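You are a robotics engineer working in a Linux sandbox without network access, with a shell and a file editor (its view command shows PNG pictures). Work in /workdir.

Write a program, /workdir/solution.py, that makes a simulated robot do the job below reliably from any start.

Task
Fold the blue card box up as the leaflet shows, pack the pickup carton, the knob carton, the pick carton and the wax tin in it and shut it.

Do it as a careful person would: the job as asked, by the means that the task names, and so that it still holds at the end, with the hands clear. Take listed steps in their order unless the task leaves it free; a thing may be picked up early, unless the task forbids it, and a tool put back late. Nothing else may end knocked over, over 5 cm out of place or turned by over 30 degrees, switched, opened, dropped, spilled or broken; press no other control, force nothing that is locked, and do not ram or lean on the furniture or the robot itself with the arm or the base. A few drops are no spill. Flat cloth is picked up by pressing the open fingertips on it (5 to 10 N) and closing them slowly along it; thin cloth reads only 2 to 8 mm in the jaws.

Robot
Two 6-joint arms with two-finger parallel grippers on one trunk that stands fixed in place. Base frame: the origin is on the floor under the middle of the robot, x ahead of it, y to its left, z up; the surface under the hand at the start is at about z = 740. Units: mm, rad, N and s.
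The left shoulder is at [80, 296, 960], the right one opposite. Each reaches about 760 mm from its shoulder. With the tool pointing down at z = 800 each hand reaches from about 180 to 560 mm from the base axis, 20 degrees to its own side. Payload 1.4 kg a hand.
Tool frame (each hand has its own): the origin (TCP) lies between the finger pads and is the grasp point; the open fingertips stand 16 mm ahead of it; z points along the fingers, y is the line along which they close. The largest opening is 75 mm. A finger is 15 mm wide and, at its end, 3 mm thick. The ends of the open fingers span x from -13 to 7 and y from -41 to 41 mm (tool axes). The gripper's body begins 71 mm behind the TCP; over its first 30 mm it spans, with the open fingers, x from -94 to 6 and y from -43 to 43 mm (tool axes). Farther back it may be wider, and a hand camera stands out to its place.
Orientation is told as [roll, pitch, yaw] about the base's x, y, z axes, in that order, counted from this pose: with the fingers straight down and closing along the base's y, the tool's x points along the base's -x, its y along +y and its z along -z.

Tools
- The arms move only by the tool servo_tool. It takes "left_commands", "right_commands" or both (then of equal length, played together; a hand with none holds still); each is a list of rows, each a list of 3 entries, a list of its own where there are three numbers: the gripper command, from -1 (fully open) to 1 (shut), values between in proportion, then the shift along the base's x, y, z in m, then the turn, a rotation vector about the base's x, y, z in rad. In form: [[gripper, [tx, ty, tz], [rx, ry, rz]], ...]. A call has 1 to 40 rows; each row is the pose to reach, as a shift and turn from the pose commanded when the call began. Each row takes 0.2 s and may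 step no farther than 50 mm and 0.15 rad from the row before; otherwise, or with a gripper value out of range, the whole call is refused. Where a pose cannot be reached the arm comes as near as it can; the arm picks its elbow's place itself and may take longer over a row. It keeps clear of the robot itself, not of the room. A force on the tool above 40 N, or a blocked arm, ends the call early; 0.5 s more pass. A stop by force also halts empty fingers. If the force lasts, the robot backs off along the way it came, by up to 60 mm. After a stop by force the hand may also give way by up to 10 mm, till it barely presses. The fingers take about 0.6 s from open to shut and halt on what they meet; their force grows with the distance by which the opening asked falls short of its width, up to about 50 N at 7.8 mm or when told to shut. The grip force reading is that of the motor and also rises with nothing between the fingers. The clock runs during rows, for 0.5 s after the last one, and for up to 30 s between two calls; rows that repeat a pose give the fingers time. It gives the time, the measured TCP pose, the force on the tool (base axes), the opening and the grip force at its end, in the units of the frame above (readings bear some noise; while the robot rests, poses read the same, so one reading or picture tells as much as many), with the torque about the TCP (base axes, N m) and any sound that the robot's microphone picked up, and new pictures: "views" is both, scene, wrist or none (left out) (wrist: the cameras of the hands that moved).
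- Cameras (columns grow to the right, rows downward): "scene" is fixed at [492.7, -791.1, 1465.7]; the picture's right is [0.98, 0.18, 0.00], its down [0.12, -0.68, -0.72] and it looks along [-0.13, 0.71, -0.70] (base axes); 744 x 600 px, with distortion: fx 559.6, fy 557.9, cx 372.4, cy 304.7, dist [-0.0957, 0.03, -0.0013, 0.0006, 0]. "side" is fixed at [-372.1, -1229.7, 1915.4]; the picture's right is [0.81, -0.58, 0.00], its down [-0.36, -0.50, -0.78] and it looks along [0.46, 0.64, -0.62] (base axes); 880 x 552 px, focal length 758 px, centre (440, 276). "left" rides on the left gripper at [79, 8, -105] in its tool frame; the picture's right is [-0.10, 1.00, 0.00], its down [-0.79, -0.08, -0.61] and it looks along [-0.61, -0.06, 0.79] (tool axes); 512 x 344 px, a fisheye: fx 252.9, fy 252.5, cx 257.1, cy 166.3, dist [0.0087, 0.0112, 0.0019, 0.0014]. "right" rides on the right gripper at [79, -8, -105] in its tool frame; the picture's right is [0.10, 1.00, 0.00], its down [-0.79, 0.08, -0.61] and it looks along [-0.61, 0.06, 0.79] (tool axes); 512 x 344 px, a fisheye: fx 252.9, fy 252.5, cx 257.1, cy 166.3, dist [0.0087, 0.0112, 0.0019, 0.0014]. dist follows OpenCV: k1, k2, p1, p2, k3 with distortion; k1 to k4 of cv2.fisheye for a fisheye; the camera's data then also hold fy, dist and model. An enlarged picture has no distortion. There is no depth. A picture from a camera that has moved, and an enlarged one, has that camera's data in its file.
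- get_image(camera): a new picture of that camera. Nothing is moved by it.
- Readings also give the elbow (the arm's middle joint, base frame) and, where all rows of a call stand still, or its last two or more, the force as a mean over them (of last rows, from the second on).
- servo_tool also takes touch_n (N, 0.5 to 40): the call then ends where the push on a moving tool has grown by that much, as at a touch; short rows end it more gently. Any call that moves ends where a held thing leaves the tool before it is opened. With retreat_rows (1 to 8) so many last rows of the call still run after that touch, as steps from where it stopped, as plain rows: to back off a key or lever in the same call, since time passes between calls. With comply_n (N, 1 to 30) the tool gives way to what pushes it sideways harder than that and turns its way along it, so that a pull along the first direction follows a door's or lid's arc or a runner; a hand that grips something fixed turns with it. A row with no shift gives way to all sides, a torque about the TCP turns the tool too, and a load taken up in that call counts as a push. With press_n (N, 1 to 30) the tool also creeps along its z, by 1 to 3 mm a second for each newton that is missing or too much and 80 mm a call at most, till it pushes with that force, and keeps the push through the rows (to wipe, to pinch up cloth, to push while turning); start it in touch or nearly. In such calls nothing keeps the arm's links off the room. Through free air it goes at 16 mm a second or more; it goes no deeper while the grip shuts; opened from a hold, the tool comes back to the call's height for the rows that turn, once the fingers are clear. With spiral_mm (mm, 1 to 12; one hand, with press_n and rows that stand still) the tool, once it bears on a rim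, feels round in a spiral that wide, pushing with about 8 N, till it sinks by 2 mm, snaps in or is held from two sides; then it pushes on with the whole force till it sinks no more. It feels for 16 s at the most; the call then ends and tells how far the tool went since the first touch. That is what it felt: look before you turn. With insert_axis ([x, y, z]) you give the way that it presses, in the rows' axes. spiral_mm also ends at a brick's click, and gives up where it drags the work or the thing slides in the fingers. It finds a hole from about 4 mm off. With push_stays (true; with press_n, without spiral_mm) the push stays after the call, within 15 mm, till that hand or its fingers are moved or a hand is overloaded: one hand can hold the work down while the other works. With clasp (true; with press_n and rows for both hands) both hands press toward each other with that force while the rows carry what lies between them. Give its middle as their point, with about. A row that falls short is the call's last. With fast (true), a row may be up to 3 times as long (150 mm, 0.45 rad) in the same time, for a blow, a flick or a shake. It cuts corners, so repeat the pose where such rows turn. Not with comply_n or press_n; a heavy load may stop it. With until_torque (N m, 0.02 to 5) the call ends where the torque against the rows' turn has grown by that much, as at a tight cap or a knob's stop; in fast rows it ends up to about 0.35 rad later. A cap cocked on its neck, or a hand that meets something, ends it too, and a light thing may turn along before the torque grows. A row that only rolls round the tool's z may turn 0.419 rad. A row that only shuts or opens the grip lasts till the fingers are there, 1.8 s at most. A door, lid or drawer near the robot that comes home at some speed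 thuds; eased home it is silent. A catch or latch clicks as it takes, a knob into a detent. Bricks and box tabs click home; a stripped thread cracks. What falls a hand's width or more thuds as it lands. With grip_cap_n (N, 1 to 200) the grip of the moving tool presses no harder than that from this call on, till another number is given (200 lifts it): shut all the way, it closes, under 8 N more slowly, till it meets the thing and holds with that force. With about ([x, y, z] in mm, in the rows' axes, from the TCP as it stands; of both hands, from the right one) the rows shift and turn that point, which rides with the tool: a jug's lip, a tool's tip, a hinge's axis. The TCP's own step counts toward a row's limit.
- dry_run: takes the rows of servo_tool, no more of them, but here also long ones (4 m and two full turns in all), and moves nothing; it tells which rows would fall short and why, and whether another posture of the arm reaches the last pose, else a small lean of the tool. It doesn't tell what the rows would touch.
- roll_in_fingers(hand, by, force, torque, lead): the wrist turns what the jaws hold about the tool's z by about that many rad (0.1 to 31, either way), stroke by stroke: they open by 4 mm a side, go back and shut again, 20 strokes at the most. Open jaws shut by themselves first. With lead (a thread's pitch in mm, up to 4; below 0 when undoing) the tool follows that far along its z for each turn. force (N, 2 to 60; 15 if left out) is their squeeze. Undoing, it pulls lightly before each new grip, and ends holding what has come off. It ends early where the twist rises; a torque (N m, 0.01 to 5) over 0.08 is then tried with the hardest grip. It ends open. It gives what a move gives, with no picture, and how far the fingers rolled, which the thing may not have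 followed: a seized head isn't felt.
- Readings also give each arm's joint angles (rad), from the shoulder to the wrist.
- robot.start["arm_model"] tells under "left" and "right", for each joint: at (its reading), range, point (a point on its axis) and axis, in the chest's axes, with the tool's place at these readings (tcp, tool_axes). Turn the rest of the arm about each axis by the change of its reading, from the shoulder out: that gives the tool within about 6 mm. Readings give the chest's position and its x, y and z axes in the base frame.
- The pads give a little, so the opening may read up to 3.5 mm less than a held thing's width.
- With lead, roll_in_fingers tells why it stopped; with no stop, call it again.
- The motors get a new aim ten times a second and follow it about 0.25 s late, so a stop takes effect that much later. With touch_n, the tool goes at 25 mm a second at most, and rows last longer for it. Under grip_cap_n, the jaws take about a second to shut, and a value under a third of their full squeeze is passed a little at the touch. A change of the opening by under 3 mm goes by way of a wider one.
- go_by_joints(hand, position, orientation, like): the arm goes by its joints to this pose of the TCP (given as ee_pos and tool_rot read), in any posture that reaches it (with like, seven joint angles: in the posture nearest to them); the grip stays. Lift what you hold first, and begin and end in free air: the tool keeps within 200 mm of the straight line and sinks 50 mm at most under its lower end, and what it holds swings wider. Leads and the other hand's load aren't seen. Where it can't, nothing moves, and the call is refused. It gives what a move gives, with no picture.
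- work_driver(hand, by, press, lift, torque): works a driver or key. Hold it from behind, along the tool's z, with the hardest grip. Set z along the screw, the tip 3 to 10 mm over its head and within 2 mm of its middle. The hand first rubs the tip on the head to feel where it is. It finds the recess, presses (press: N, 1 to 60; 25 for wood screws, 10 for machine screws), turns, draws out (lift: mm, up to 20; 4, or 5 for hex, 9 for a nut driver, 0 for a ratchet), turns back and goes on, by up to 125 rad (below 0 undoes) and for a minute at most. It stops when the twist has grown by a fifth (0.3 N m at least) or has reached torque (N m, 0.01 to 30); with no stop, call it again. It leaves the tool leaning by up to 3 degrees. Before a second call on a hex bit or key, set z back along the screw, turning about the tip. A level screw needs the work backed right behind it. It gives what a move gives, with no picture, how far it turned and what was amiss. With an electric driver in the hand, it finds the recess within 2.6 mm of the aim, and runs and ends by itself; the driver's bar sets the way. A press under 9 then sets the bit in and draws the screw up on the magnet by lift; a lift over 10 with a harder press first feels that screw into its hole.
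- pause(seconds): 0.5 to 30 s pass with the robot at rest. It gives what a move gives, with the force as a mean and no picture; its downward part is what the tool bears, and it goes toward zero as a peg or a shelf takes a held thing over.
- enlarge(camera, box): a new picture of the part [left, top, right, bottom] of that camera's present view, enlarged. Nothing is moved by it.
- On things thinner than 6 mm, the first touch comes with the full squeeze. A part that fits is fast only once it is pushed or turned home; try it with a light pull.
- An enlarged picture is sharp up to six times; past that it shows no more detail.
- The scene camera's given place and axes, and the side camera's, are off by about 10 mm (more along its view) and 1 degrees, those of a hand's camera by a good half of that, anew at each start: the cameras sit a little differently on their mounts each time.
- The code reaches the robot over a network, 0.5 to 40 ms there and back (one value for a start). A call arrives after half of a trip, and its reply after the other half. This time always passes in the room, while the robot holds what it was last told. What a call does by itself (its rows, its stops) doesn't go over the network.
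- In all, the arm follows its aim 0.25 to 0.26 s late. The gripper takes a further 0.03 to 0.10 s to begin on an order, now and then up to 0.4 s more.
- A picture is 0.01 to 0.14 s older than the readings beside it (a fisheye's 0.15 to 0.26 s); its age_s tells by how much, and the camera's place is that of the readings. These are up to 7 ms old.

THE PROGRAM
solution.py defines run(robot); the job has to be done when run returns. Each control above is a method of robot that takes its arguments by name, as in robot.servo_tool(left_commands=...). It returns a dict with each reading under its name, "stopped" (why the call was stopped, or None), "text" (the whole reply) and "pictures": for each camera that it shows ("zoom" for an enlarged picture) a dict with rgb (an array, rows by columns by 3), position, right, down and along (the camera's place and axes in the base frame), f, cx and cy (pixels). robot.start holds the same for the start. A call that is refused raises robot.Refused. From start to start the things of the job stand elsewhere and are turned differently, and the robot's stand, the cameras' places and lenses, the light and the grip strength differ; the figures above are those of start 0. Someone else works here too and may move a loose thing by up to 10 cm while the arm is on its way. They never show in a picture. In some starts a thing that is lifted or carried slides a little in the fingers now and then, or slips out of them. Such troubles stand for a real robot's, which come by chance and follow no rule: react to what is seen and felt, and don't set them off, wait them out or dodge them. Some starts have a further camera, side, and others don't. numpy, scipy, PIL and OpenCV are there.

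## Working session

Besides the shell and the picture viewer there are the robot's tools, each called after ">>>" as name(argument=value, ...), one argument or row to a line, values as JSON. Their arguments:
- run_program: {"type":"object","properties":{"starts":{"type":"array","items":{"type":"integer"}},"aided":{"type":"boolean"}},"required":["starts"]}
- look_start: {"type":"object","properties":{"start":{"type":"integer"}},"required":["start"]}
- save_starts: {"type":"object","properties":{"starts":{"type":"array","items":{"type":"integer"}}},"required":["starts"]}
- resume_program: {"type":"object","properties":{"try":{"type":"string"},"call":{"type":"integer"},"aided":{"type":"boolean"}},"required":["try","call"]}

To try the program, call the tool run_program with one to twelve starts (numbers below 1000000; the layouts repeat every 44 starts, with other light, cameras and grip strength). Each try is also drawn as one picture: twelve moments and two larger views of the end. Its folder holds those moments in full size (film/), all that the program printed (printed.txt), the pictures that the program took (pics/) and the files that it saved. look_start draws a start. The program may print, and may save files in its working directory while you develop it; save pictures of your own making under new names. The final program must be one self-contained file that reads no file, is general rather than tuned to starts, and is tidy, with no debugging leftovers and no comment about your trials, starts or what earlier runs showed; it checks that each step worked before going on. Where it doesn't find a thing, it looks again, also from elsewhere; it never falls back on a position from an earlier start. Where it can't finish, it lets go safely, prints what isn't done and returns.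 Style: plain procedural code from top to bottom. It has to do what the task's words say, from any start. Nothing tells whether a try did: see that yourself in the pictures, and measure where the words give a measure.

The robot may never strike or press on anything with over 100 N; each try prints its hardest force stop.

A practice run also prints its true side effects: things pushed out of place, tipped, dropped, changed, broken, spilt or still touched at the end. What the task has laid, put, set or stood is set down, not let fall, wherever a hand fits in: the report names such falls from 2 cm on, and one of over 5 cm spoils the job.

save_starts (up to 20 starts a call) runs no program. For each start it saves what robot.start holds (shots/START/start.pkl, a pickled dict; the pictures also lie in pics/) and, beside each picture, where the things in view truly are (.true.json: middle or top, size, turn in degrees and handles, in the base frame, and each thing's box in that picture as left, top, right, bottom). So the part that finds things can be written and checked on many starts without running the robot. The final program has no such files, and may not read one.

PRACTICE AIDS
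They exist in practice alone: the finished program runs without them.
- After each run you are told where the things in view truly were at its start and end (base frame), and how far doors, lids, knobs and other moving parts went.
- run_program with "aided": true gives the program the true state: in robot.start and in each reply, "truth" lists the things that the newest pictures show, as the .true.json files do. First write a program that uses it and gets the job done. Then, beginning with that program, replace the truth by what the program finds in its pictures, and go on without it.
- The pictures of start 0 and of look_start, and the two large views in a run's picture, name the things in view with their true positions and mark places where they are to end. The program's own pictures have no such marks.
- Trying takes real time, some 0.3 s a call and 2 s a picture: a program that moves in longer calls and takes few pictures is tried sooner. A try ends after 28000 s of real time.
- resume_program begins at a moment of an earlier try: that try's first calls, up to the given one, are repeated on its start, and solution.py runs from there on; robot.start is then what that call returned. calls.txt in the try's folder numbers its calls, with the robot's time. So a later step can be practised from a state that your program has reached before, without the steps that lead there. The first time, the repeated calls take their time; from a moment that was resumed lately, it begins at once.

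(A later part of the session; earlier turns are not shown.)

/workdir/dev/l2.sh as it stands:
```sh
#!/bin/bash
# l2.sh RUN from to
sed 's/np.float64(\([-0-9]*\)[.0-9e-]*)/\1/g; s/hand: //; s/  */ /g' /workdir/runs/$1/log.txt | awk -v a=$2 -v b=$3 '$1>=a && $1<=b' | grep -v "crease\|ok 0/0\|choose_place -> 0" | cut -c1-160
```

```bash
cd /workdir/dev; cat src/9_steps*
```

```text
# ---------------------------------------------------------------- handling the spares

FRONT_STATION = dict(x=375, y=-120, turn=2)  # where both arms reach the front best
LID_STATION = dict(x=368, y=-60, turn=8)  # and the lid
FAIR = 3.0  # a plan with this score will do


def persist(action, *arguments, tries=5):
    """Carries an action out, backing off and beginning it anew after a setback."""
    for attempt in range(tries):
        try:
            if attempt:
                back_off()
            return action(*arguments)
        except Setback as setback:
            reason = setback
    raise Failure(reason)


def item_grasps(name, hand, roll, pitch, square):
    """The grasps of a spare at this lean, with their costs: square across its width, or any that the jaws span."""
    item, grasps = ITEMS[name], []
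    round_one = item.length == item.width
    for yaw, short in product(range(0, 360, 10 if round_one or not square else 180), (0,) if square else (0, 0.3 * item.length)):
        corners, pads = item_outline(name, [0, 0, -yaw]), 8 * sin(-pitch) - 2 - short
        ahead, aside = np.linspace(corners, np.roll(corners, -1, 0), 20).reshape(-1, 2).T
        behind, before = 10 + item.height * np.tan(rad(np.maximum([-pitch, 40 + pitch], 0)))
        aside = aside[(ahead > pads - behind) & (ahead < pads + before)]
        askew, width = 0 if round_one else wrapped(yaw, 90 if item.length < 67 else 180), np.ptp(aside)
        slant = abs(sin(roll) * cos(pitch) * cos(askew) - sin(askew) * sin(pitch))  # more, and a finger rides up on the spare
        if width < 67 and abs(askew) <= 30 and slant < 0.31:
            cost = abs(askew) / 5 + max(0, width - 48) / 3 + short / 8 + abs(roll) / 3 + abs(wrapped(items[name][2] + yaw)) / 200
            grasps.append((cost, dict(hand=hand, yaw=yaw, roll=roll, pitch=pitch, ahead=pads, aside=aside.max() - width / 2,
                                      width=width, straight=0 if round_one else yaw - askew)))
    return grasps


def open_for(grasp):
    return min(75, grasp['width'] + 26)


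def held(grasp):
    """The grasp once the jaws have set the spare straight."""
    return {**grasp, 'yaw': grasp['straight'], 'aside': 0}


def off_all_but(name):
    """Gives the clearance from all that lies about, but for this spare, as plan() takes it."""
    space = distance_to(things(name))
    return lambda _, balls: (np.maximum(on_map(space, balls), balls[..., 2] - TABLE - 36) - RADII).min() + 10


def plan_shift(name, targets, leans, square):
    """How a hand takes a spare and sets it down at one of the targets (x, y and turn)."""
    off_things, best, ample = off_all_but(name), (NO_PLAN, None), 10 if square else 14

    def rate(place, grasps, gap):
        return plan(box, lambda grasp: [astride_item(place, height, grasp, gap(grasp)) for height in (4, 85)], grasps,
                    off_more=off_things)
    for lean in leans:
        take = rate(items[name], item_grasps(name, *lean, square), open_for)
        for target in targets:
            if min(take.score, ample) <= max(best[0].score + 1, 0):
                break
            put = rate(target, [(0, held(take.grasp))], lambda grasp: min(75, grasp['width'] + 8))
            if put.score > best[0].score + 1:
                best = (take._replace(score=min(take.score, put.score), balls=np.vstack([take.balls, put.balls])), target)
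        if best[0].score > ample - 1:
            break
    return best


def looks_down(grasp):
    """Whether the hand's camera has a steep enough view of a spare that is taken this way."""
    return grasp['pitch'] > -30


def pick_up(name, grasp):
    hand, gap, believed, rating = grasp['hand'], open_for(grasp), items[name], 0
    if looks_down(grasp):
        travel(hand, astride_item(believed, 70, grasp, gap))
        rating, items[name] = find_item(look(hand)[0], name)
    if rating < 0.6:
        items[name] = believed
        sight(name)
    place = items[name]
    place[2] = believed[2] + wrapped(place[2] - believed[2], 180) * (ITEMS[name].length != ITEMS[name].width)
    if norm(place[:2] - believed[:2]) > 30 or abs(place[2] - believed[2]) > 20:
        raise Setback(f'the {name} has been moved')
    if rating < 0.6:
        travel(hand, astride_item(place, 70, grasp, gap))
    move(hand, astride_item(place, 36, grasp, gap))
    settle(hand)
    move(hand, astride_item(place, 8, grasp, gap), step=10)
    move(hand, astride_item(place, 4 - abs(grasp['roll']) / 2, grasp, gap), step=3)
    grip(hand, 0, 5)
    if not ITEMS[name].width - 6 < opening(hand) < grasp['width'] + 4:
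        grip(hand, 75)
        move(hand, astride_item(place, 70, grasp, 75))
        raise Setback(f'the fingers did not close on the {name}')
    link['laden'] = hand
    move(hand, astride_item(place, 85, grasp, 0), step=15)


def put_down(grasp, target, base):
    """Sets the carried spare down at target(), on something this high. Tells whether it got there."""
    hand = grasp['hand']

    def at(height, gap=0):
        return astride_item(target(), base + height, held(grasp), gap)
    if carrying(hand):
        travel(hand, at(82))
    if carrying(hand) and looks_down(grasp):
        look(hand)
    if carrying(hand):
        move(hand, at(40), step=20)
    if not carrying(hand):
        return False
    settle(hand)
    move(hand, at(1.5), step=8)
    gap = min(75, opening(hand) + 9)
    grip(hand, gap)
    move(hand, at(30, gap), step=15)
    move(hand, at(82, gap), at(82, 75))
    return True


def shift_item(name, plan, target, base=0.0):
    """Takes a spare to target() and checks where it has come to lie."""
    stand_aside(plan)
    pick_up(name, plan.grasp)
    arrived = persist(put_down, plan.grasp, target, base, tries=3)
    link['laden'] = None
    if arrived:
        items[name] = target()
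    if arrived and looks_down(plan.grasp):
        rating, place = find_item(look(plan.hand)[0], name, base)
        if rating > 0.5:
            items[name] = place
            return
    sight(name)


def free_spots(name, states):
    """Spots within the left hand's easy reach, clear of all things and of the box in these states."""
    space = distance_to(things(name) | footprint([box, *states])) - np.hypot(*ITEMS[name][:2]) / 2
    reach = norm(MAP - [60, 300], axis=-1)
    rating = np.minimum(space, 32) - 0.03 * norm(MAP - items[name][:2], axis=-1) - 0.15 * np.maximum(170 - MAP[..., 1], 0)
    rating[(space < 3) | (reach > 485) | (MAP[..., 0] < max(room['near'] + 45, 285))] = -np.inf
    spots = []
    while len(spots) < 12 and np.isfinite(rating.max()):
        spots.append(MAP[np.unravel_index(rating.argmax(), rating.shape)])
        rating[norm(MAP - spots[-1], axis=-1) < 30] = -np.inf
    return spots


def is_handy(name, place):
    """Whether the left hand can take a spare from this place at the leans that packing needs."""
    return all(any(sweep('left', [astride_item(place, height, grasp, 75) for height in (4, 85)])[1] > 3 * FAIR
                   for _, grasp in item_grasps(name, 'left', 0, pitch, True)[::1 if 'carton' in name else 4])
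               for pitch in (-12, -21))


def plan_aside(name, states):
    """How to take a spare to a free spot: if possible, to one from which it can be packed."""
    places = [np.r_[spot, turn] for spot in free_spots(name, states) for turn in (-75, -45, -105, -15, 15, 45)]
    leans = list(product(SIDE, (0, 16, -16), (0, -12, 12, -24, 24, -34, 32, -42, -48, -52)))
    best = (NO_PLAN, None)
    for chosen in ([place for place in places if is_handy(name, place)], places):
        if best[0].score < FAIR:
            targets = [place + [0, 0, flip] for place in chosen for flip in (0, 180)]
            best = max(best, plan_shift(name, targets, leans, False), key=lambda option: option[0].score)
    return best


def turn_item(name):
    """Pushes the far end of a carton that lies across the arm's reach, so that it points more at the arm."""
    item, place = ITEMS[name], items[name]
    radial = deg(np.arctan2(place[1] - 300, place[0] - 60))
    off = wrapped(place[2] - radial, 180)
    pivot = place - spin(2, rad(radial + off)) @ [0.3 * item.length, 0, place[2] - radial]

    def way(grasp):
        return [standing(pivot + spin(2, rad(radial + off - np.sign(off) * grasp['turn'] * share))
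                         @ [0.64 * item.length, np.sign(off) * (item.width / 2 + clear), 0], height, grasp, 0)
                for share, clear, height in ((0, 22, 70), (0, 22, 7), (0, 4, 7), (0.5, 4, 7), (1, 4, 7), (1, 20, 7), (1, 20, 70))]
    best = plan(box, way, options(hand=('left',), turn=(40, 30, 20, 12), yaw=(0, 15, -15, 30, -30),
                                  pitch=(-34, -42, -48, -52)), off_more=off_all_but(name))
    if best.score < 0 or abs(off) < 25 or item.length == item.width:
        raise Failure(f'the {name} is out of reach')
    stand_aside(best)
    travel('left', way(best.grasp)[0])
    move('left', way(best.grasp)[1], step=12)
    settle('left')
    move('left', *way(best.grasp)[2:], step=6)
    sight(name)


def put_aside(name, states=()):
    """Moves a spare to a free spot within easy reach."""
    for _ in range(4):
        best, target = plan_aside(name, states)
        if best.score >= 0:
            return shift_item(name, best, lambda: target)
        turn_item(name)
    raise Failure(f'the {name} is out of reach')


def in_box(name):
    local = (np.c_[item_outline(name, items[name]), np.full(len(item_outline(name, items[name])), TABLE)]
             - frame(box)[1]) @ frame(box)[0]
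    return (np.abs(local[:, :2]) < [104, 84]).all()


def pack(name):
    """Brings a spare within reach, if need be, and sets it down in its place in the box."""
    u, v, turn = ITEMS[name].slot

    def slot(flip):
        return np.r_[over_floor(box, u, v, 0)[:2], box['turn'] + turn + flip]
    for attempt in range(6):
        inspect()
        if in_box(name) and norm(items[name][:2] - slot(0)[:2]) < 16:
            del items[name]
            return
        best, target = plan_shift(name, [slot(0), slot(180)], product(['left'], [0], (0, -12, -21, 12, -28)), True)
        if best.score > (0 if attempt else FAIR):
            flip = target[2] - slot(0)[2]
            shift_item(name, best, lambda: slot(flip), 2 * HALF_CARD)
        elif in_box(name):
            break
        else:
            put_aside(name)
    if not in_box(name):
        raise Failure(f'the {name} does not get into the box')
    del items[name]


# ---------------------------------------------------------------- placing the box

def displacement(a, b):
    return norm(outline(a, 'lid')[:2] - outline(b, 'lid')[:2], axis=1).mean() / 2 + \
        norm(outline(a, 'floor') - outline(b, 'floor'), axis=1).mean() / 2


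def in_the_way(space):
    return [name for name, place in items.items() if on_map(space, item_outline(name, place)).min() < 20]


def choose_place(planner, station):
    """The cost and the state of the handiest place for the box at which the planner succeeds."""
    best = (planner(box).score, 0, dict(box))
    if best[0] > 2 * FAIR:
        return best[1:]
    home = {**box, **station}
    turns = np.arange(-30, 41, 10) + station['turn'] if standing_walls(box) else [box['turn']]
    places = [{**box, 'x': x, 'y': y, 'turn': turn} for x in station['x'] + np.arange(-30, 166, 15)
              for y in station['y'] + np.arange(-100, 76, 25) for turn in turns if x > room['near'] + 60]
    clutter, rated = room['clutter'] & (distance_to(footprint([box])) > 14), []
    for place in places:
        cost = displacement(place, box) / 200 + displacement(place, home) / 100
        if displacement(place, box) > 10:
            space = distance_to(footprint(states_between(box, place, 3)))
            touched = np.count_nonzero(space[clutter] < 10)
            rated.append((cost + 0.6 * len(in_the_way(space)) + 2 * (touched > 0) + touched / 4, place))
    for count, (cost, place) in enumerate(sorted(rated, key=lambda option: option[0])[:900]):
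        score = planner(place).score
        if score > best[0] and score > -4:
            best = max(best, (min(score, plan_move(box, place).score + 4), cost, place), key=lambda option: option[0])
        if best[0] > 9 or best[0] > FAIR + 2 and cost > best[1] + 0.7 or best[0] > 1 and count > 120:
            break
    return (best[1] if best[0] > 0 else 99), best[2]


def move_box(place):
    best = plan_move(box, place)
    hand, grasp = best.hand, best.grasp
    park(OTHER[hand])
    if 'wall' in grasp:
        def at(state, height, gap):
            return pinch_wall(state, grasp['wall'], grasp, height, gap)
        approach(hand, lambda: at(box, 85, 36))
        move(hand, at(box, 25, 36), step=15)
        settle(hand, 1.5)
        grip(hand, 0, 6)
        states = states_between(box, {**box, **{key: place[key] for key in LID_STATION}}, 5)
        expect(15, {key: place[key] for key in LID_STATION})
        move(hand, *(at(state, 24, 0)._replace(load=np.r_[-UP, 0, 0, 0]) for state in states), step=14)
        settle(hand, 1.5)
        grip(hand, 36)
        move(hand, at(box, 95, 36))
    else:
        approach(hand, lambda: drag_way(drag_point(box), drag_point(place), grasp)[0])
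        way = drag_way(drag_point(box), drag_point(place), grasp)
        expect(25, {key: place[key] for key in LID_STATION})
        move(hand, way[1])
        settle(hand, 2)
        move(hand, *way[2:5], step=4)
        steer(hand, way[5:6], steer(hand, way[5:6], np.zeros(3)) * [1, 1, 0])
        move(hand, *way[6:8], step=6)
        move(hand, way[8])
    look(hand)
    inspect()


def make_room(planner, station):
    """Gives the planner's plan, first moving the box and the spares near it if need be."""
    for attempt in range(5):
        inspect()
        place = choose_place(planner, station)[1]
        states = states_between(box, place, 4)
        stays = displacement(place, box) < 1
        for _ in range(8):
            blocking = in_the_way(distance_to(footprint(states)))
            if blocking:
                persist(put_aside, blocking[0], states)
        if not stays:
            move_box(place)
        best = planner(box)
        if best.score > (-4 if stays or attempt else 0):
            return best
    raise Failure('the arms cannot get at the box')


# ---------------------------------------------------------------- folding

# The last closing steps of a lift: by how much the hand leans in, and which finger bears it.
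PINCH = [(0, 0), (0, 0), (0, 0), (0, -0.3), (0.4, -0.6), (0.9, -0.8), (1.4, -1), (2, -1)]


def lift(name, hand, grasp):
    """Raises a flat panel a little: one finger on its hinge, the other against its edge, they roll inward."""
    width = PANELS[name].width
    steps = PINCH[max(0, int((width - 5 + 3.4 * len(PINCH) - 75) / 3.4 + 1)):]
    gap, out, lean, level = width - 5 + 3.4 * len(steps), width + 10, -2.6, 0.0

    def outer_at(up, down=0.0, bearing=0):
        return across_hinge(box, name, grasp, out, up + level, lean, gap, 1, (0, -down), bearing)
< truncated lines 339-444 >
...ep=15)
    let_go(holder)
    look(hand)
    inspect(name)


def fold(name, least, over, most, station):
    """Folds a panel until it stays at `least` degrees, overbending it to between `over` and `most` degrees."""
    before = -99
    for _ in range(6):
        persist(inspect, name)
        missed, before = box[name] < before + 3, box[name]
        if before >= least:
            return
        if 'ear' not in name:
            crease(name, over, station, 18 if missed else 9)
        persist(bend, name, over, station)
        if box[name] > least - 6 and over == most:
            return
        if box[name] > 0.75 * least:
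            over = min(most, over + max(5, (least + 4 - box[name]) / 0.62))
    if box[name] < least - 8:
        raise Failure(f'the {name} stays at {box[name]:.0f} degrees')


def fold_sides():
    def cost(name):
        return choose_place(lambda state: plan_crease(state, name, 163), FRONT_STATION)[0]
    for name in sorted(('side-', 'side+'), key=cost):
        fold(name, 89, 163, 164, FRONT_STATION)


def plan_front(state):
    """Rates a place for all the work at the front."""
    best = plan_roll({**state, 'inner': max(state['inner'], 15), 'front ear+': 85, 'front ear-': 85})
    for name in ('front ear+', 'front ear-'):
        if best.score > 0 and state[name] < 60:
            best = best._replace(score=min(best.score, plan_fold(state, name, 145).score))
    return best


def fold_front_ears():
    persist(make_room, plan_front, FRONT_STATION)
    crease('inner', None, FRONT_STATION)
    for mark in '+-':
        fold('front ear' + mark, 78, 145, 158, FRONT_STATION)


def seat(mark):
    """Sets a side wall upright, so that its ear is low enough for the front wall's top to pass."""
    best = plan_seat(box, mark)
    if best.score > 0:
        stand_aside(best)
        approach(best.hand, lambda: seat_way(box, mark, best.grasp)[0])
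        way = seat_way(box, mark, best.grasp)
        move(best.hand, way[1])
        settle(best.hand, 1.5, 1)
        expect(3, {'side' + mark: 88})
        move(best.hand, *way[2:4], way[3], step=4)
        move(best.hand, *way[4:], step=15)


def turn_over(grasp):
    """The left hand raises the front wall by the inner wall and turns that down over the ears."""
    ahead = frame(box)[0][:, 1]
    approach('left', lambda: shifted(roll_way(box, grasp)[0], 10 * ahead + 40 * UP))
    way = roll_way(box, grasp)
    move('left', shifted(way[0], 10 * ahead))
    settle('left', 2, 1)
    expect(20, {'front': 70, 'inner': 60})
    expect(2, {'top': 55})
    move('left', *way[:7], step=10)
    brace('right', 3 * ahead - 18 * UP)
    for pose in way[7:]:
        move('left', pose, step=10)


def turn_over_again(grasp):
    """The left hand gathers a front wall that has sprung open."""
    approach('left', lambda: reroll_way(box, grasp)[0])
    way = reroll_way(box, grasp)
    move('left', way[1], step=12)
    settle('left', 2, 1)
    expect(20, {'front': 60, 'inner': 65})
    brace('right', 3 * frame(box)[0][:, 1] - 18 * UP)
    move('left', *way[2:], step=7)


def roll_front():
    """Doubles the front wall over the ears and squeezes it, so that its tabs catch."""
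    inspect('front', 'inner')
    again = is_rolled(box)
    if box['front'] < 10 and not again:
        crease('inner', None, FRONT_STATION, 7)
    best = make_room(plan_front, FRONT_STATION)
    if box['front'] < 10:
        for mark in '+-':
            seat(mark)
    (u, v), R = best.hold
    grasp = best.grasp
    hold_down('right', u, v, R, 14)
    (turn_over_again if again else turn_over)(grasp)
    move('left', astride_front(box, grasp, 26, 32, 9), step=5)
    for down in (12, 16, 20):
        move('left', astride_front(box, grasp, 18, 32, down), step=4)
        if true_pose('left').p[2] < goal('left').p[2] + 6:
            break
    let_go('right')
    move('right', shifted(goal('right'), 60 * UP - 90 * frame(box)[0][:, 1]))
    for _ in range(2):
        if squeeze_front(grasp):
            break
    grip('left', 75, 4)
    move('left', shifted(goal('left'), 75 * UP))
    expect_slide(8)


def squeeze_front(grasp):
    """Squeezes the doubled wall and strokes it downward. Tells whether the inner wall then stays."""
    move('left', *(astride_front(box, grasp, 17, gap, down) for gap, down in ((26, 8), (21, 5), (14, 2))), step=3)
    grip('left', 0, 5)
    grip('left', 7.5)
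    move('left', astride_front(box, grasp, 10, 7.5, 18), astride_front(box, grasp, 4, 7.5, 24), step=3)
    grip('left', 11)
    grip('left', 0, 4)
    for gap in (7, 12):
        grip('left', gap)
        wait(0.5)
    move('left', astride_front(box, grasp, 4, 12), step=3)
    return now['left_finger_force'] < 1.6 and opening('left') < 13.5


def front_stands():
    """Looks whether the doubled wall stands, or has sprung open so that card covers the table before it."""
    travel('left', view_of('left', *over_floor(box, 0, 105, 0)[:2], 250, box['turn']))
    shot = take_shot('left')
    pixels = project(camera(shot), np.array([over_floor(box, u, 107, 45) for u in range(-80, 81, 8)]))
    seen = sample(shot.seen, pixels, 0) > 0
    stands = np.count_nonzero(sample(shot.blue, pixels)[seen] > 0.5) <= seen.sum() / 2
    if stands:
        expect(2, {'front': 90, 'top': 80, 'inner': 100, 'front ear+': 90, 'front ear-': 90, 'side+': 90, 'side-': 90})
    else:
        expect(10, {'front': 50, 'inner': 62})
        expect(2, {'top': 55})
    return stands


def press_front(u):
    """Presses on the doubled front wall, so that its tabs go into their slots."""
    if not front_stands():
        return
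    inspect()
    best = plan_press(box, u)
    if best.score < -4:
        return
    stand_aside(best)
    approach(best.hand, lambda: press_way(box, u, best.grasp)[0])
    way = press_way(box, u, best.grasp)
    move(best.hand, way[1])
    settle(best.hand)
    move(best.hand, *way[2:4], step=4)
    if true_pose(best.hand).p[2] < way[3].p[2] - 14:
        raise Setback('the fingers missed the front wall')
    move(best.hand, way[4], step=4)
    move(best.hand, way[5], step=8)
    move(best.hand, way[6])
    expect_slide(2.5)


def lock_front():
    for _ in range(5):
        link['clicks'] = 0
        persist(roll_front)
        for u in (0, 45, -45):
            if u == 0 or link['clicks'] < 2 and box['front'] > 75:
                persist(press_front, u)
        if link['clicks'] and box['front'] > 75:
            locked.extend(('front', 'top', 'inner', 'front ear+', 'front ear-', 'side+', 'side-'))
            expect(1, dict.fromkeys(locked, 90))
            return
    raise Failure('the tabs do not hold')


def fold_back_ears():
    for mark in '+-':
        fold('back ear' + mark, 83, 150, 162, LID_STATION)


def fold_lid_edges():
    for mark in '+-':
        fold('wing' + mark, 89, 164, 170, LID_STATION)
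    fold('flap', 52, 103, 115, LID_STATION)


# ---------------------------------------------------------------- packing and shutting

def plan_lid(state):
    """Rates a place for the work with the lid, for which the arms have little room."""
    off = [abs(state['x'] - LID_STATION['x']), abs(state['y'] - LID_STATION['y']) - 28,
           2.5 * abs(state['turn'] - LID_STATION['turn'])]
    return NO_PLAN._replace(score=16 - max(off))


def swing_back():
    """Swings the back wall up by the flap, far enough for it to stay off the table."""
    make_room(plan_lid, LID_STATION)
    hold_down('left', 0, 10, leaning(box, 0, 0, 28), 15)

    def raised_to(angle):
        return {**box, 'back': angle, 'lid': angle / 12, 'flap': box['flap'] + 8 - angle / 4}
    approach('right', lambda: pinch_flap(raised_to(box['back'] + 3), 48, 75))
    angles = np.linspace(box['back'] + 3, 58, 11)
    move('right', pinch_flap(raised_to(angles[0]), 48), step=15)
    settle('right', 1.5)
    grip('right', 0, 5)
    up = [pinch_flap(raised_to(angle), 0, force=1.2) for angle in angles[1:]]
    down = [{**box, 'back': angle, 'lid': 1} for angle in (48, 40, 32, 24)]
    expect(8, {'back': 18})
    expect(4, {'lid': 1, 'flap': box['flap']})
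    move('right', *up, step=12)
    move('right', *(pinch_flap(state, 0) for state in down), step=12)
    grip('right', 30)
    move('right', pinch_flap(down[-1], 30, 75))
    let_go('left')
    look('right')
    inspect('back')


def raise_back():
    for _ in range(5):
        persist(swing_back)
        if box['back'] > 11:
            return
    raise Failure('the back wall does not stay up')


def pack_all():
    for name in ITEMS:
        persist(pack, name, tries=7)


def lower_lid():
    """The right hand brings the lid over from behind, while the left holds the box by its contents."""
    def push(states):
        move('right', *(behind_lid(state, 1.3 if state['back'] <= 75 else 1.6) for state in states), step=12)
    holding = box['back'] + box['lid'] < 112
    if holding:
        make_room(plan_lid, LID_STATION)
        hold_down('left', -4, 10, leaning(box, 0, 0, 40), 11, 29)
    else:
        park('left')
    approach('right', lambda: shifted(behind_lid(box, 0, 35), 90 * UP - 20 * frame(box)[0][:, 1]))
    ahead = frame(box)[0][:, 1]
    move('right', behind_lid(box, 0, 35), behind_lid(box, 0, 10))
    settle('right', 2, 1)
    corners = np.maximum([(0, 0), (75, 12), (90, 40), (90, 66)], (box['back'], box['lid']))
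    states = [{**box, 'back': back, 'lid': lid}
              for a, b in zip(corners, corners[1:]) for back, lid in np.linspace(a, b, 10)[1:]]
    expect(15, {'back': 50, 'lid': 45})
    if holding:
        free = np.argmin([off_panels(balls_of('left'), [state], LID_FOLDS) > 2 for state in states[1:]] + [False])
        push(states[:free + 1])
        states, way = states[free:], goal('left')
        move('left', shifted(way, 2 * UP), step=8)
        move('left', shifted(way, 75 * ahead + 52 * UP), shifted(way, 200 * ahead + 70 * UP))
        arms['left']['hold'] = None
    push(states)
    settle('right', 1.5)
    expect(4, {'back': 89, 'lid': states[-1]['lid']})
    expect_slide(4)


def facing_box():
    """A pose of the left hand that shows the box's front and is clear of the lid wherever it swings."""
    return fingertip(over_floor(box, -55, 170, 125), leaning(box, 0, 0, 42), 75)


def take_lid_over():
    """The left hand goes astride the lid's ridge, and the right one behind the box as a stop."""
    travel('left', facing_box(), False)
    look('left')
    ahead, state = frame(box)[0][:, 1], {**box, 'back': 90, 'lid': box['back'] + box['lid'] - 90, 'flap': box['flap'] + 2}
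    expect(15, {'back': 60, 'lid': 55})
    first = astride_ridge(state, lean=42, gap=75, above=5)
    move('left', shifted(first, 60 * ahead + 35 * UP), shifted(first, 15 * ahead + 30 * UP), first)
    settle('left', 1.5)
    move('left', astride_ridge(state, 1.2, lean=42, gap=75), step=5)
    way = behind_lid(state, 0, 3)
    move('right', way, shifted(way, 5 * UP - 60 * ahead), step=12)
    move('right', fingertip(over_floor(box, 0, -120, 130), leaning(box, 0, 0, -25)), behind_box(box, 70), behind_box(box, 8))
    settle('right', 1.5, 1)
    move('right', behind_box(box, -3), behind_box(box, -1, 12), step=4)
    move('right', behind_box(box, -1, 12, 2))
    arms['right']['hold'] = (10, -88)
    astride = astride_ridge(state, 1.2, clear=7)
    leans = np.linspace(42, deg(np.arcsin(-astride.R[:, 2] @ ahead)), 6)[1:]
    move('left', *(astride_ridge(state, 1.2, lean=lean, gap=75) for lean in leans), astride, step=12)
    return state


def tuck_flap(state):
    """The left hand bends the flap between its fingers, lowers it behind the front wall and presses the lid home."""
    def squeezing(flap, lid):
        return astride_ridge({**state, 'flap': flap, 'lid': lid}, 1.2, 0.07 * (flap - state['flap']))

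    def pressing(lid, force, lean=8, gap=58, above=0):
        return astride_ridge({**state, 'lid': lid}, force, lean=lean, gap=gap, above=above)
    bias = steer('left', [squeezing(flap, 65) for flap in np.linspace(state['flap'], 85, 4)[1:]], np.zeros(3))
    for flap in (110, 116, 121):
        for lid in (63, 63, 68):
            bias = steer('left', [squeezing(flap, lid)], bias)
        if steer('left', [squeezing(flap, 73), squeezing(flap - 4, 77.5)], bias)[2] > bias[2] - 5:
            break
    else:
        raise Setback('the flap lands on the front wall')
    gap = goal('left').gap
    steer('left', [pressing(78, 2, 35, gap), pressing(80, 2, 20, gap + 4), pressing(82, 2)], bias / 2)
    move('left', pressing(86, 3), pressing(90, 4), pressing(91, 8), step=5)
    wait(3)
    move('left', pressing(90, 0), pressing(90, 0, above=12), step=4)
    move('left', pressing(90, 0, above=70))
    let_go('right')
    move('right', shifted(goal('right'), 70 * UP - 90 * frame(box)[0][:, 1]))
    expect(2, {'flap': 88})


def press_lid():
    """Presses a lid home whose flap is in."""
    hold_down('left', 0, 55, leaning(box, 0, 0, 10), 10, 56)
    wait(5)
    let_go('left')
    move('left', shifted(goal('left'), 50 * UP))


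def is_shut():
    return box['back'] > 82 and box['back'] + box['lid'] > 174


def shut_once():
    inspect('back', 'lid')
    if is_shut():
        return
    if box['back'] + box['lid'] > 164 and box['flap'] > 76:
        press_lid()
    else:
        inspect('flap')
        lower_lid()
        tuck_flap(take_lid_over())
    expect(15, {'back': 90, 'lid': 90})
    move('left', facing_box())
    park('right')
    look('left')
    inspect('back', 'lid')


def shut():
    for _ in range(5):
        persist(shut_once)
        if is_shut():
            return
    raise Failure('the lid does not stay shut')


def withdraw():
    """Sets down what is still carried and takes both hands out of the way."""
    for hand in filter(carrying, SIDE):
        pose = true_pose(hand)
        move(hand, shifted(pose._replace(gap=0), (TABLE + 22 - pose.p[2]) * UP), step=8)
        grip(hand, 75)
    back_off()
    for hand in SIDE:
        park(hand)


STEPS = [('finding the things', lambda: persist(survey)), ('the side walls', fold_sides), ('the front ears', fold_front_ears),
         ('the front wall', lock_front), ('the back ears', fold_back_ears), ('the wings and the flap', fold_lid_edges),
         ('the back wall', raise_back), ('packing', pack_all), ('shutting', shut)]


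def begin(robot):
    link.update(robot=robot, clicks=0, laden=None, lots=np.random.default_rng(0))
    now.update(robot.start)
    for hand in SIDE:
        arms[hand] = dict(goal=measured(hand), aim=measured(hand), lead=np.zeros(6), offset=np.zeros(6), hold=None)
    start_belief(robot.start)


def run(robot):
    begin(robot)
    for index, (_, step) in enumerate(STEPS):
        try:
            caution.update(DARING)
            step()
        except Failure as reason:
            print(f'Stopped: {reason}. Not done:', ', '.join(name for name, _ in STEPS[index:]))
            break
    try:
        persist(withdraw, tries=3)
    except Failure as reason:
        print(f'The hands could not be parked: {reason}')
```

```bash
cd /workdir/dev; ./l2.sh 106_start27 520 622 | cut -c1-200 | head -80; ls /workdir/runs/106_start27; cat t12.py; sed -n 1,60p x/log.py
```

```text
 527 991 look#82r ok 48/56 368 -66 8 FL=20
 527 991 bend flap 103 (368 -60 8)
 527 991 make_room -> P(17 {right, flip: -1, along: 0, pitch: 0} (0, -155)) 1s
 527 991 hold_down left 0 -155 . 18
 530 1002 look#83l ok 102/105 367 -66 8
 535 1009 look#84r ok 91/97 367 -66 8
 545 1020 overbend 5 calls 5N true None
 549 1029 look#85r ok 85/99 367 -67 8 FL=58
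 549 1029 == 6 the back wall cpu 108
 549 1029 swing_back
 549 1029 make_room -> P(15 None None) 0s
 549 1029 hold_down left 0 10 . 15
 552 1040 look#86l ok 96/127 367 -67 8
 556 1046 look#87r ok 144/164 368 -68 8
 564 1062 look#88r ok 133/144 367 -68 8 BW=14 LID=1 FL=58
 564 1062 == 7 packing cpu 109
 564 1062 pack pickup carton
 564 1062 pick_up pickup carton {left, yaw: 180, roll: 0, pitch: -28, ahead: 1, aside: 0, width: 46, straight: 180.0}
 566 1066 look#89l ok 50/69 369 -69 8
 566 1066 item pickup carton 0.90 [584. 86. 142.] None
 572 1073 put_down {left, yaw: 180, roll: 0, pitch: -28, ahead: 1, aside: 0, width: 46, straight: 180.0} . 3
 574 1076 look#90l ok 60/74 369 -68 8
 582 1085 look#91l ok 58/67 368 -67 8
 582 1085 item pickup carton 0.89 [377. -72. 98.] None
 582 1085 pack knob carton
 582 1085 pick_up knob carton {left, yaw: 180, roll: 0, pitch: -21, ahead: 0, aside: 0, width: 36, straight: 180.0}
 584 1089 look#92l ok 57/61 368 -66 8
 584 1089 item knob carton 0.97 [391. 172. 105.] None
 591 1097 put_down {left, yaw: 180, roll: 0, pitch: -21, ahead: 0, aside: 0, width: 36, straight: 180.0} . 3
 593 1100 look#93l ok 60/79 368 -66 8
 601 1108 look#94l ok 63/89 369 -66 8
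 601 1108 item knob carton 0.92 [430. -53. 99.] None
 601 1108 pack pick carton
 601 1108 pick_up pick carton {left, yaw: 180, roll: 0, pitch: 0, ahead: -2, aside: 3, width: 38, straight: 180.0}
 603 1113 item pick carton 0.86 [383. 271. 105.] None
 610 1121 put_down {left, yaw: 180, roll: 0, pitch: 0, ahead: -2, aside: 3, width: 38, straight: 180.0} . 3
 612 1126 look#96l ok 142/163 369 -66 8
 620 1134 look#97l ok 135/163 370 -66 8
 620 1134 item pick carton 0.96 [317. -42. 4.] None
 620 1134 pack wax tin
 620 1134 put_aside wax tin
 620 1134 plan_aside -> P(22 {left, yaw: 310, roll: 0, pitch: 0, ahead: -2, aside: 0, width: 47, straight: 0} None) [308. 184. -75.] 1s
 620 1134 pick_up wax tin {left, yaw: 310, roll: 0, pitch: 0, ahead: -2, aside: 0, width: 47, straight: 0}
 622 1139 look#98l ok 62/71 370 -66 8
 622 1139 item wax tin 0.93 [305. 186. 24.] None
calls.txt
film
film.png
lenses.pkl
log.txt
pics
printed.txt
shot001.pkl
shot002.pkl
shot003.pkl
shot004.pkl
shot005.pkl
shot006.pkl
shot007.pkl
shot008.pkl
shot009.pkl
shot010.pkl
shot011.pkl
shot012.pkl
shot013.pkl
shot014.pkl
shot015.pkl
shot016.pkl
shot017.pkl
shot018.pkl
shot019.pkl
shot020.pkl
shot021.pkl
shot022.pkl
shot023.pkl
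shot024.pkl
shot025.pkl
shot026.pkl
shot027.pkl
shot028.pkl
shot029.pkl
shot030.pkl
shot031.pkl
shot032.pkl
shot033.pkl
shot034.pkl
shot035.pkl
shot036.pkl
shot037.pkl
shot038.pkl
shot039.pkl
shot040.pkl
shot041.pkl
shot042.pkl
shot043.pkl
shot044.pkl
shot045.pkl
shot046.pkl
shot047.pkl
shot048.pkl
shot049.pkl
shot050.pkl
shot051.pkl
shot052.pkl
shot053.pkl
shot054.pkl
shot055.pkl
shot056.pkl
shot057.pkl
shot058.pkl
shot059.pkl
shot060.pkl
shot061.pkl
shot062.pkl
shot063.pkl
shot064.pkl
shot065.pkl
shot066.pkl
shot067.pkl
shot068.pkl
shot069.pkl
shot070.pkl
shot071.pkl
shot072.pkl
shot073.pkl
shot074.pkl
shot075.pkl
shot076.pkl
shot077.pkl
shot078.pkl
shot079.pkl
shot080.pkl
shot081.pkl
shot082.pkl
shot083.pkl
shot084.pkl
shot085.pkl
shot086.pkl
shot087.pkl
shot088.pkl
shot089.pkl
shot090.pkl
shot091.pkl
shot092.pkl
shot093.pkl
shot094.pkl
shot095.pkl
shot096.pkl
shot097.pkl
shot098.pkl
shot099.pkl
shot100.pkl
shot101.pkl
shot102.pkl
shot103.pkl
shot104.pkl
shot105.pkl
shot106.pkl
shot107.pkl
shot108.pkl
shot109.pkl
shot110.pkl
shot111.pkl
shot112.pkl
shot113.pkl
shot114.pkl
shot115.pkl
solution.py
state1.pkl
state2.pkl
state3.pkl
state4.pkl
state5.pkl
state6.pkl
state7.pkl
trace.pkl
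exec(open('off.py').read())
boot(pickle.load(open('/workdir/shots/0/start.pkl','rb')))
for r,k in (('102_start13',7),('102_start13',1),('102_start18',1),('102_start8',1),('101_start3',1),('101_start47',1)):
  S=pickle.load(open(f'/workdir/runs/{r}/state{k}.pkl','rb')); items.clear()
  for a,b in ((belief,'belief'),(box,'box'),(items,'items'),(room,'room')): a.update(S[b])
  map_space()
  for name in ITEMS:
    t0=time.time(); b,e=plan_aside(name,())
    print(r,k,name,items[name],f'{b.score:.0f}',b.grasp and [v if isinstance(v,str) else round(v) for k,v in b.grasp.items()],e,e is not None and is_handy(name,e),f'{time.time()-t0:.1f}s')
# ---- development logging
import pickle,time,traceback,base64
DEV=dict(n=0,depth=0,shots=0,stop=None,resume=None); LOG=open('log.txt','w'); TRACE=[]
AB={'right side':'side-','left side':'side+','right front ear':'front ear-','left front ear':'front ear+','right back ear':'back ear-','left back ear':'back ear+','front wall':'front','wall top':'top','inner wall':'inner','back wall':'back','lid':'lid','right lid wing':'wing-','left lid wing':'wing+','lid flap':'flap'}
SH={'side':'S','front ear':'FE','back ear':'BE','wing':'W','front':'FW','top':'WT','inner':'IW','back':'BW','lid':'LID','flap':'FL'}
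def short(n): b=n.rstrip('+-'); return SH.get(b,b)+n[len(b):]
def say(*a): print(f"{DEV['n']:4d} {now.get('time',0):5.0f}",' '*DEV['depth']+' '.join(map(str,a)),file=LOG,flush=True)
def truth():
    T={}
    for t in now.get('truth',[]):
        n=t['name']
        if n=='blue card box': T.update(x=t['centre'][0],y=t['centre'][1],turn=wrapped(t['yaw']+180))
        elif 'now' in t and 'blue' in n: T[AB[n[14:]]]=t['now']
        elif n in ITEMS: T[n]=np.r_[t['centre'],t['yaw']]
    return T
class Spy:
    def __init__(s,r): s.r=r; s.start=r.start; s.Refused=r.Refused
    def __getattr__(s,name):
        def call(**k):
            r=getattr(s.r,name)(**k); DEV['n']+=1
            TRACE.append(dict(n=DEV['n'],name=name,k={a:(len(b) if isinstance(b,list) else b) for a,b in k.items()},arms={h:dict(arms[h]) for h in arms},box=dict(box),r={a:b for a,b in r.items() if a!='pictures'}))
            t=r['text']
            if r.get('stopped'): say('STOP',r['stopped'][:130])
            for w in ('click','thud','crack','would meet','short of','could not'):
                if w in t: i=t.index(w); say('TEXT',t[max(0,i-50):i+50].replace('\n',' '))
            return r
        return call
def fmt(a):
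    if isinstance(a,Plan): return f'P({a.score:.0f} {a.grasp} {a.hold and a.hold[0]})'.replace("'",'')
    if isinstance(a,dict): return '('+' '.join(f'{a[k]:.0f}' for k in ('x','y','turn'))+')' if 'turn' in a else str(a).replace("'",'')
    if isinstance(a,(float,np.floating)): return f'{a:.0f}'
    if isinstance(a,np.ndarray): return str(a.round()) if a.size<5 else '.'
    if isinstance(a,tuple): return ' '.join(map(fmt,a))
    return '.' if callable(a) or isinstance(a,list) else str(a)
def traced(name,result=False,quiet=False):
    f=globals()[name]
    def g(*a,**k):
        if not quiet: say(name,*map(fmt,a))
        DEV['depth']+=1; t=time.process_time()
        try:
            r=f(*a,**k)
            if result: say(name+' ->',fmt(r),f'{time.process_time()-t:.0f}s')
            return r
        except (Setback,Failure) as e:
            if not hasattr(e,'told'): e.told=1; say('!!',type(e).__name__,str(e)[:130])
            raise
        finally: DEV['depth']-=1
    globals()[name]=g
for n_ in 'fold crease lift bend move_box put_aside turn_item pack pick_up put_down sight roll_front turn_over_again seat press_front swing_back lower_lid take_lid_over tuck_flap press_lid back_off hold_down'.split(): traced(n_)
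for n_ in 'choose_place make_room squeeze_front plan_aside front_stands'.split(): traced(n_,True,True)
for n_ in 'approach inspect travel'.split(): traced(n_,False,True)
_study,_find,_over=study,find_item,overbend
def overbend(hand,name,grasp,over):
    n=DEV['n']; _over(hand,name,grasp,over); say('overbend',DEV['n']-n,'calls',f'{norm(goal(hand).load[:3]):.0f}N','true',fmt(truth().get(name)))
def study(shot):
    b0={k:v.copy() for k,v in belief.items()}; box0=dict(box); t=time.process_time(); ok=_study(shot); T=truth(); DEV['shots']+=1
    pickle.dump(dict(shot=tuple(shot._replace(rgb=shot.rgb.round().astype(np.uint8),blue=None,contrast=None,seen=None)),belief=b0,after=belief['mean'].copy(),load=goal(shot.hand).load,T=T,n=DEV['n'],room={'near':room['near']},wood=lenses[shot.hand].get('wood')),open(f"shot{DEV['shots']:03d}.pkl",'wb'))
    _,w,th=agreement(shot,belief['mean'])
    pos=' '.join(f"{box[k]:.0f}"+(f"({box[k]-T[k]:+.0f})" if k in T else '') for k in ('x','y','turn'))
    ang=[f"{short(k)}={box[k]:.0f}"+('?' if doubt(k)>3.5 else '')+(f"/{T[k]:.0f}" if k in T else '') for k in FOLDS if abs(box[k]-box0[k])>2.5 or doubt(k)>3.5 or b0['cov'][3+FOLDS.index(k),3+FOLDS.index(k)]>12 or k in T and abs(T[k]-box[k])>3]
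```

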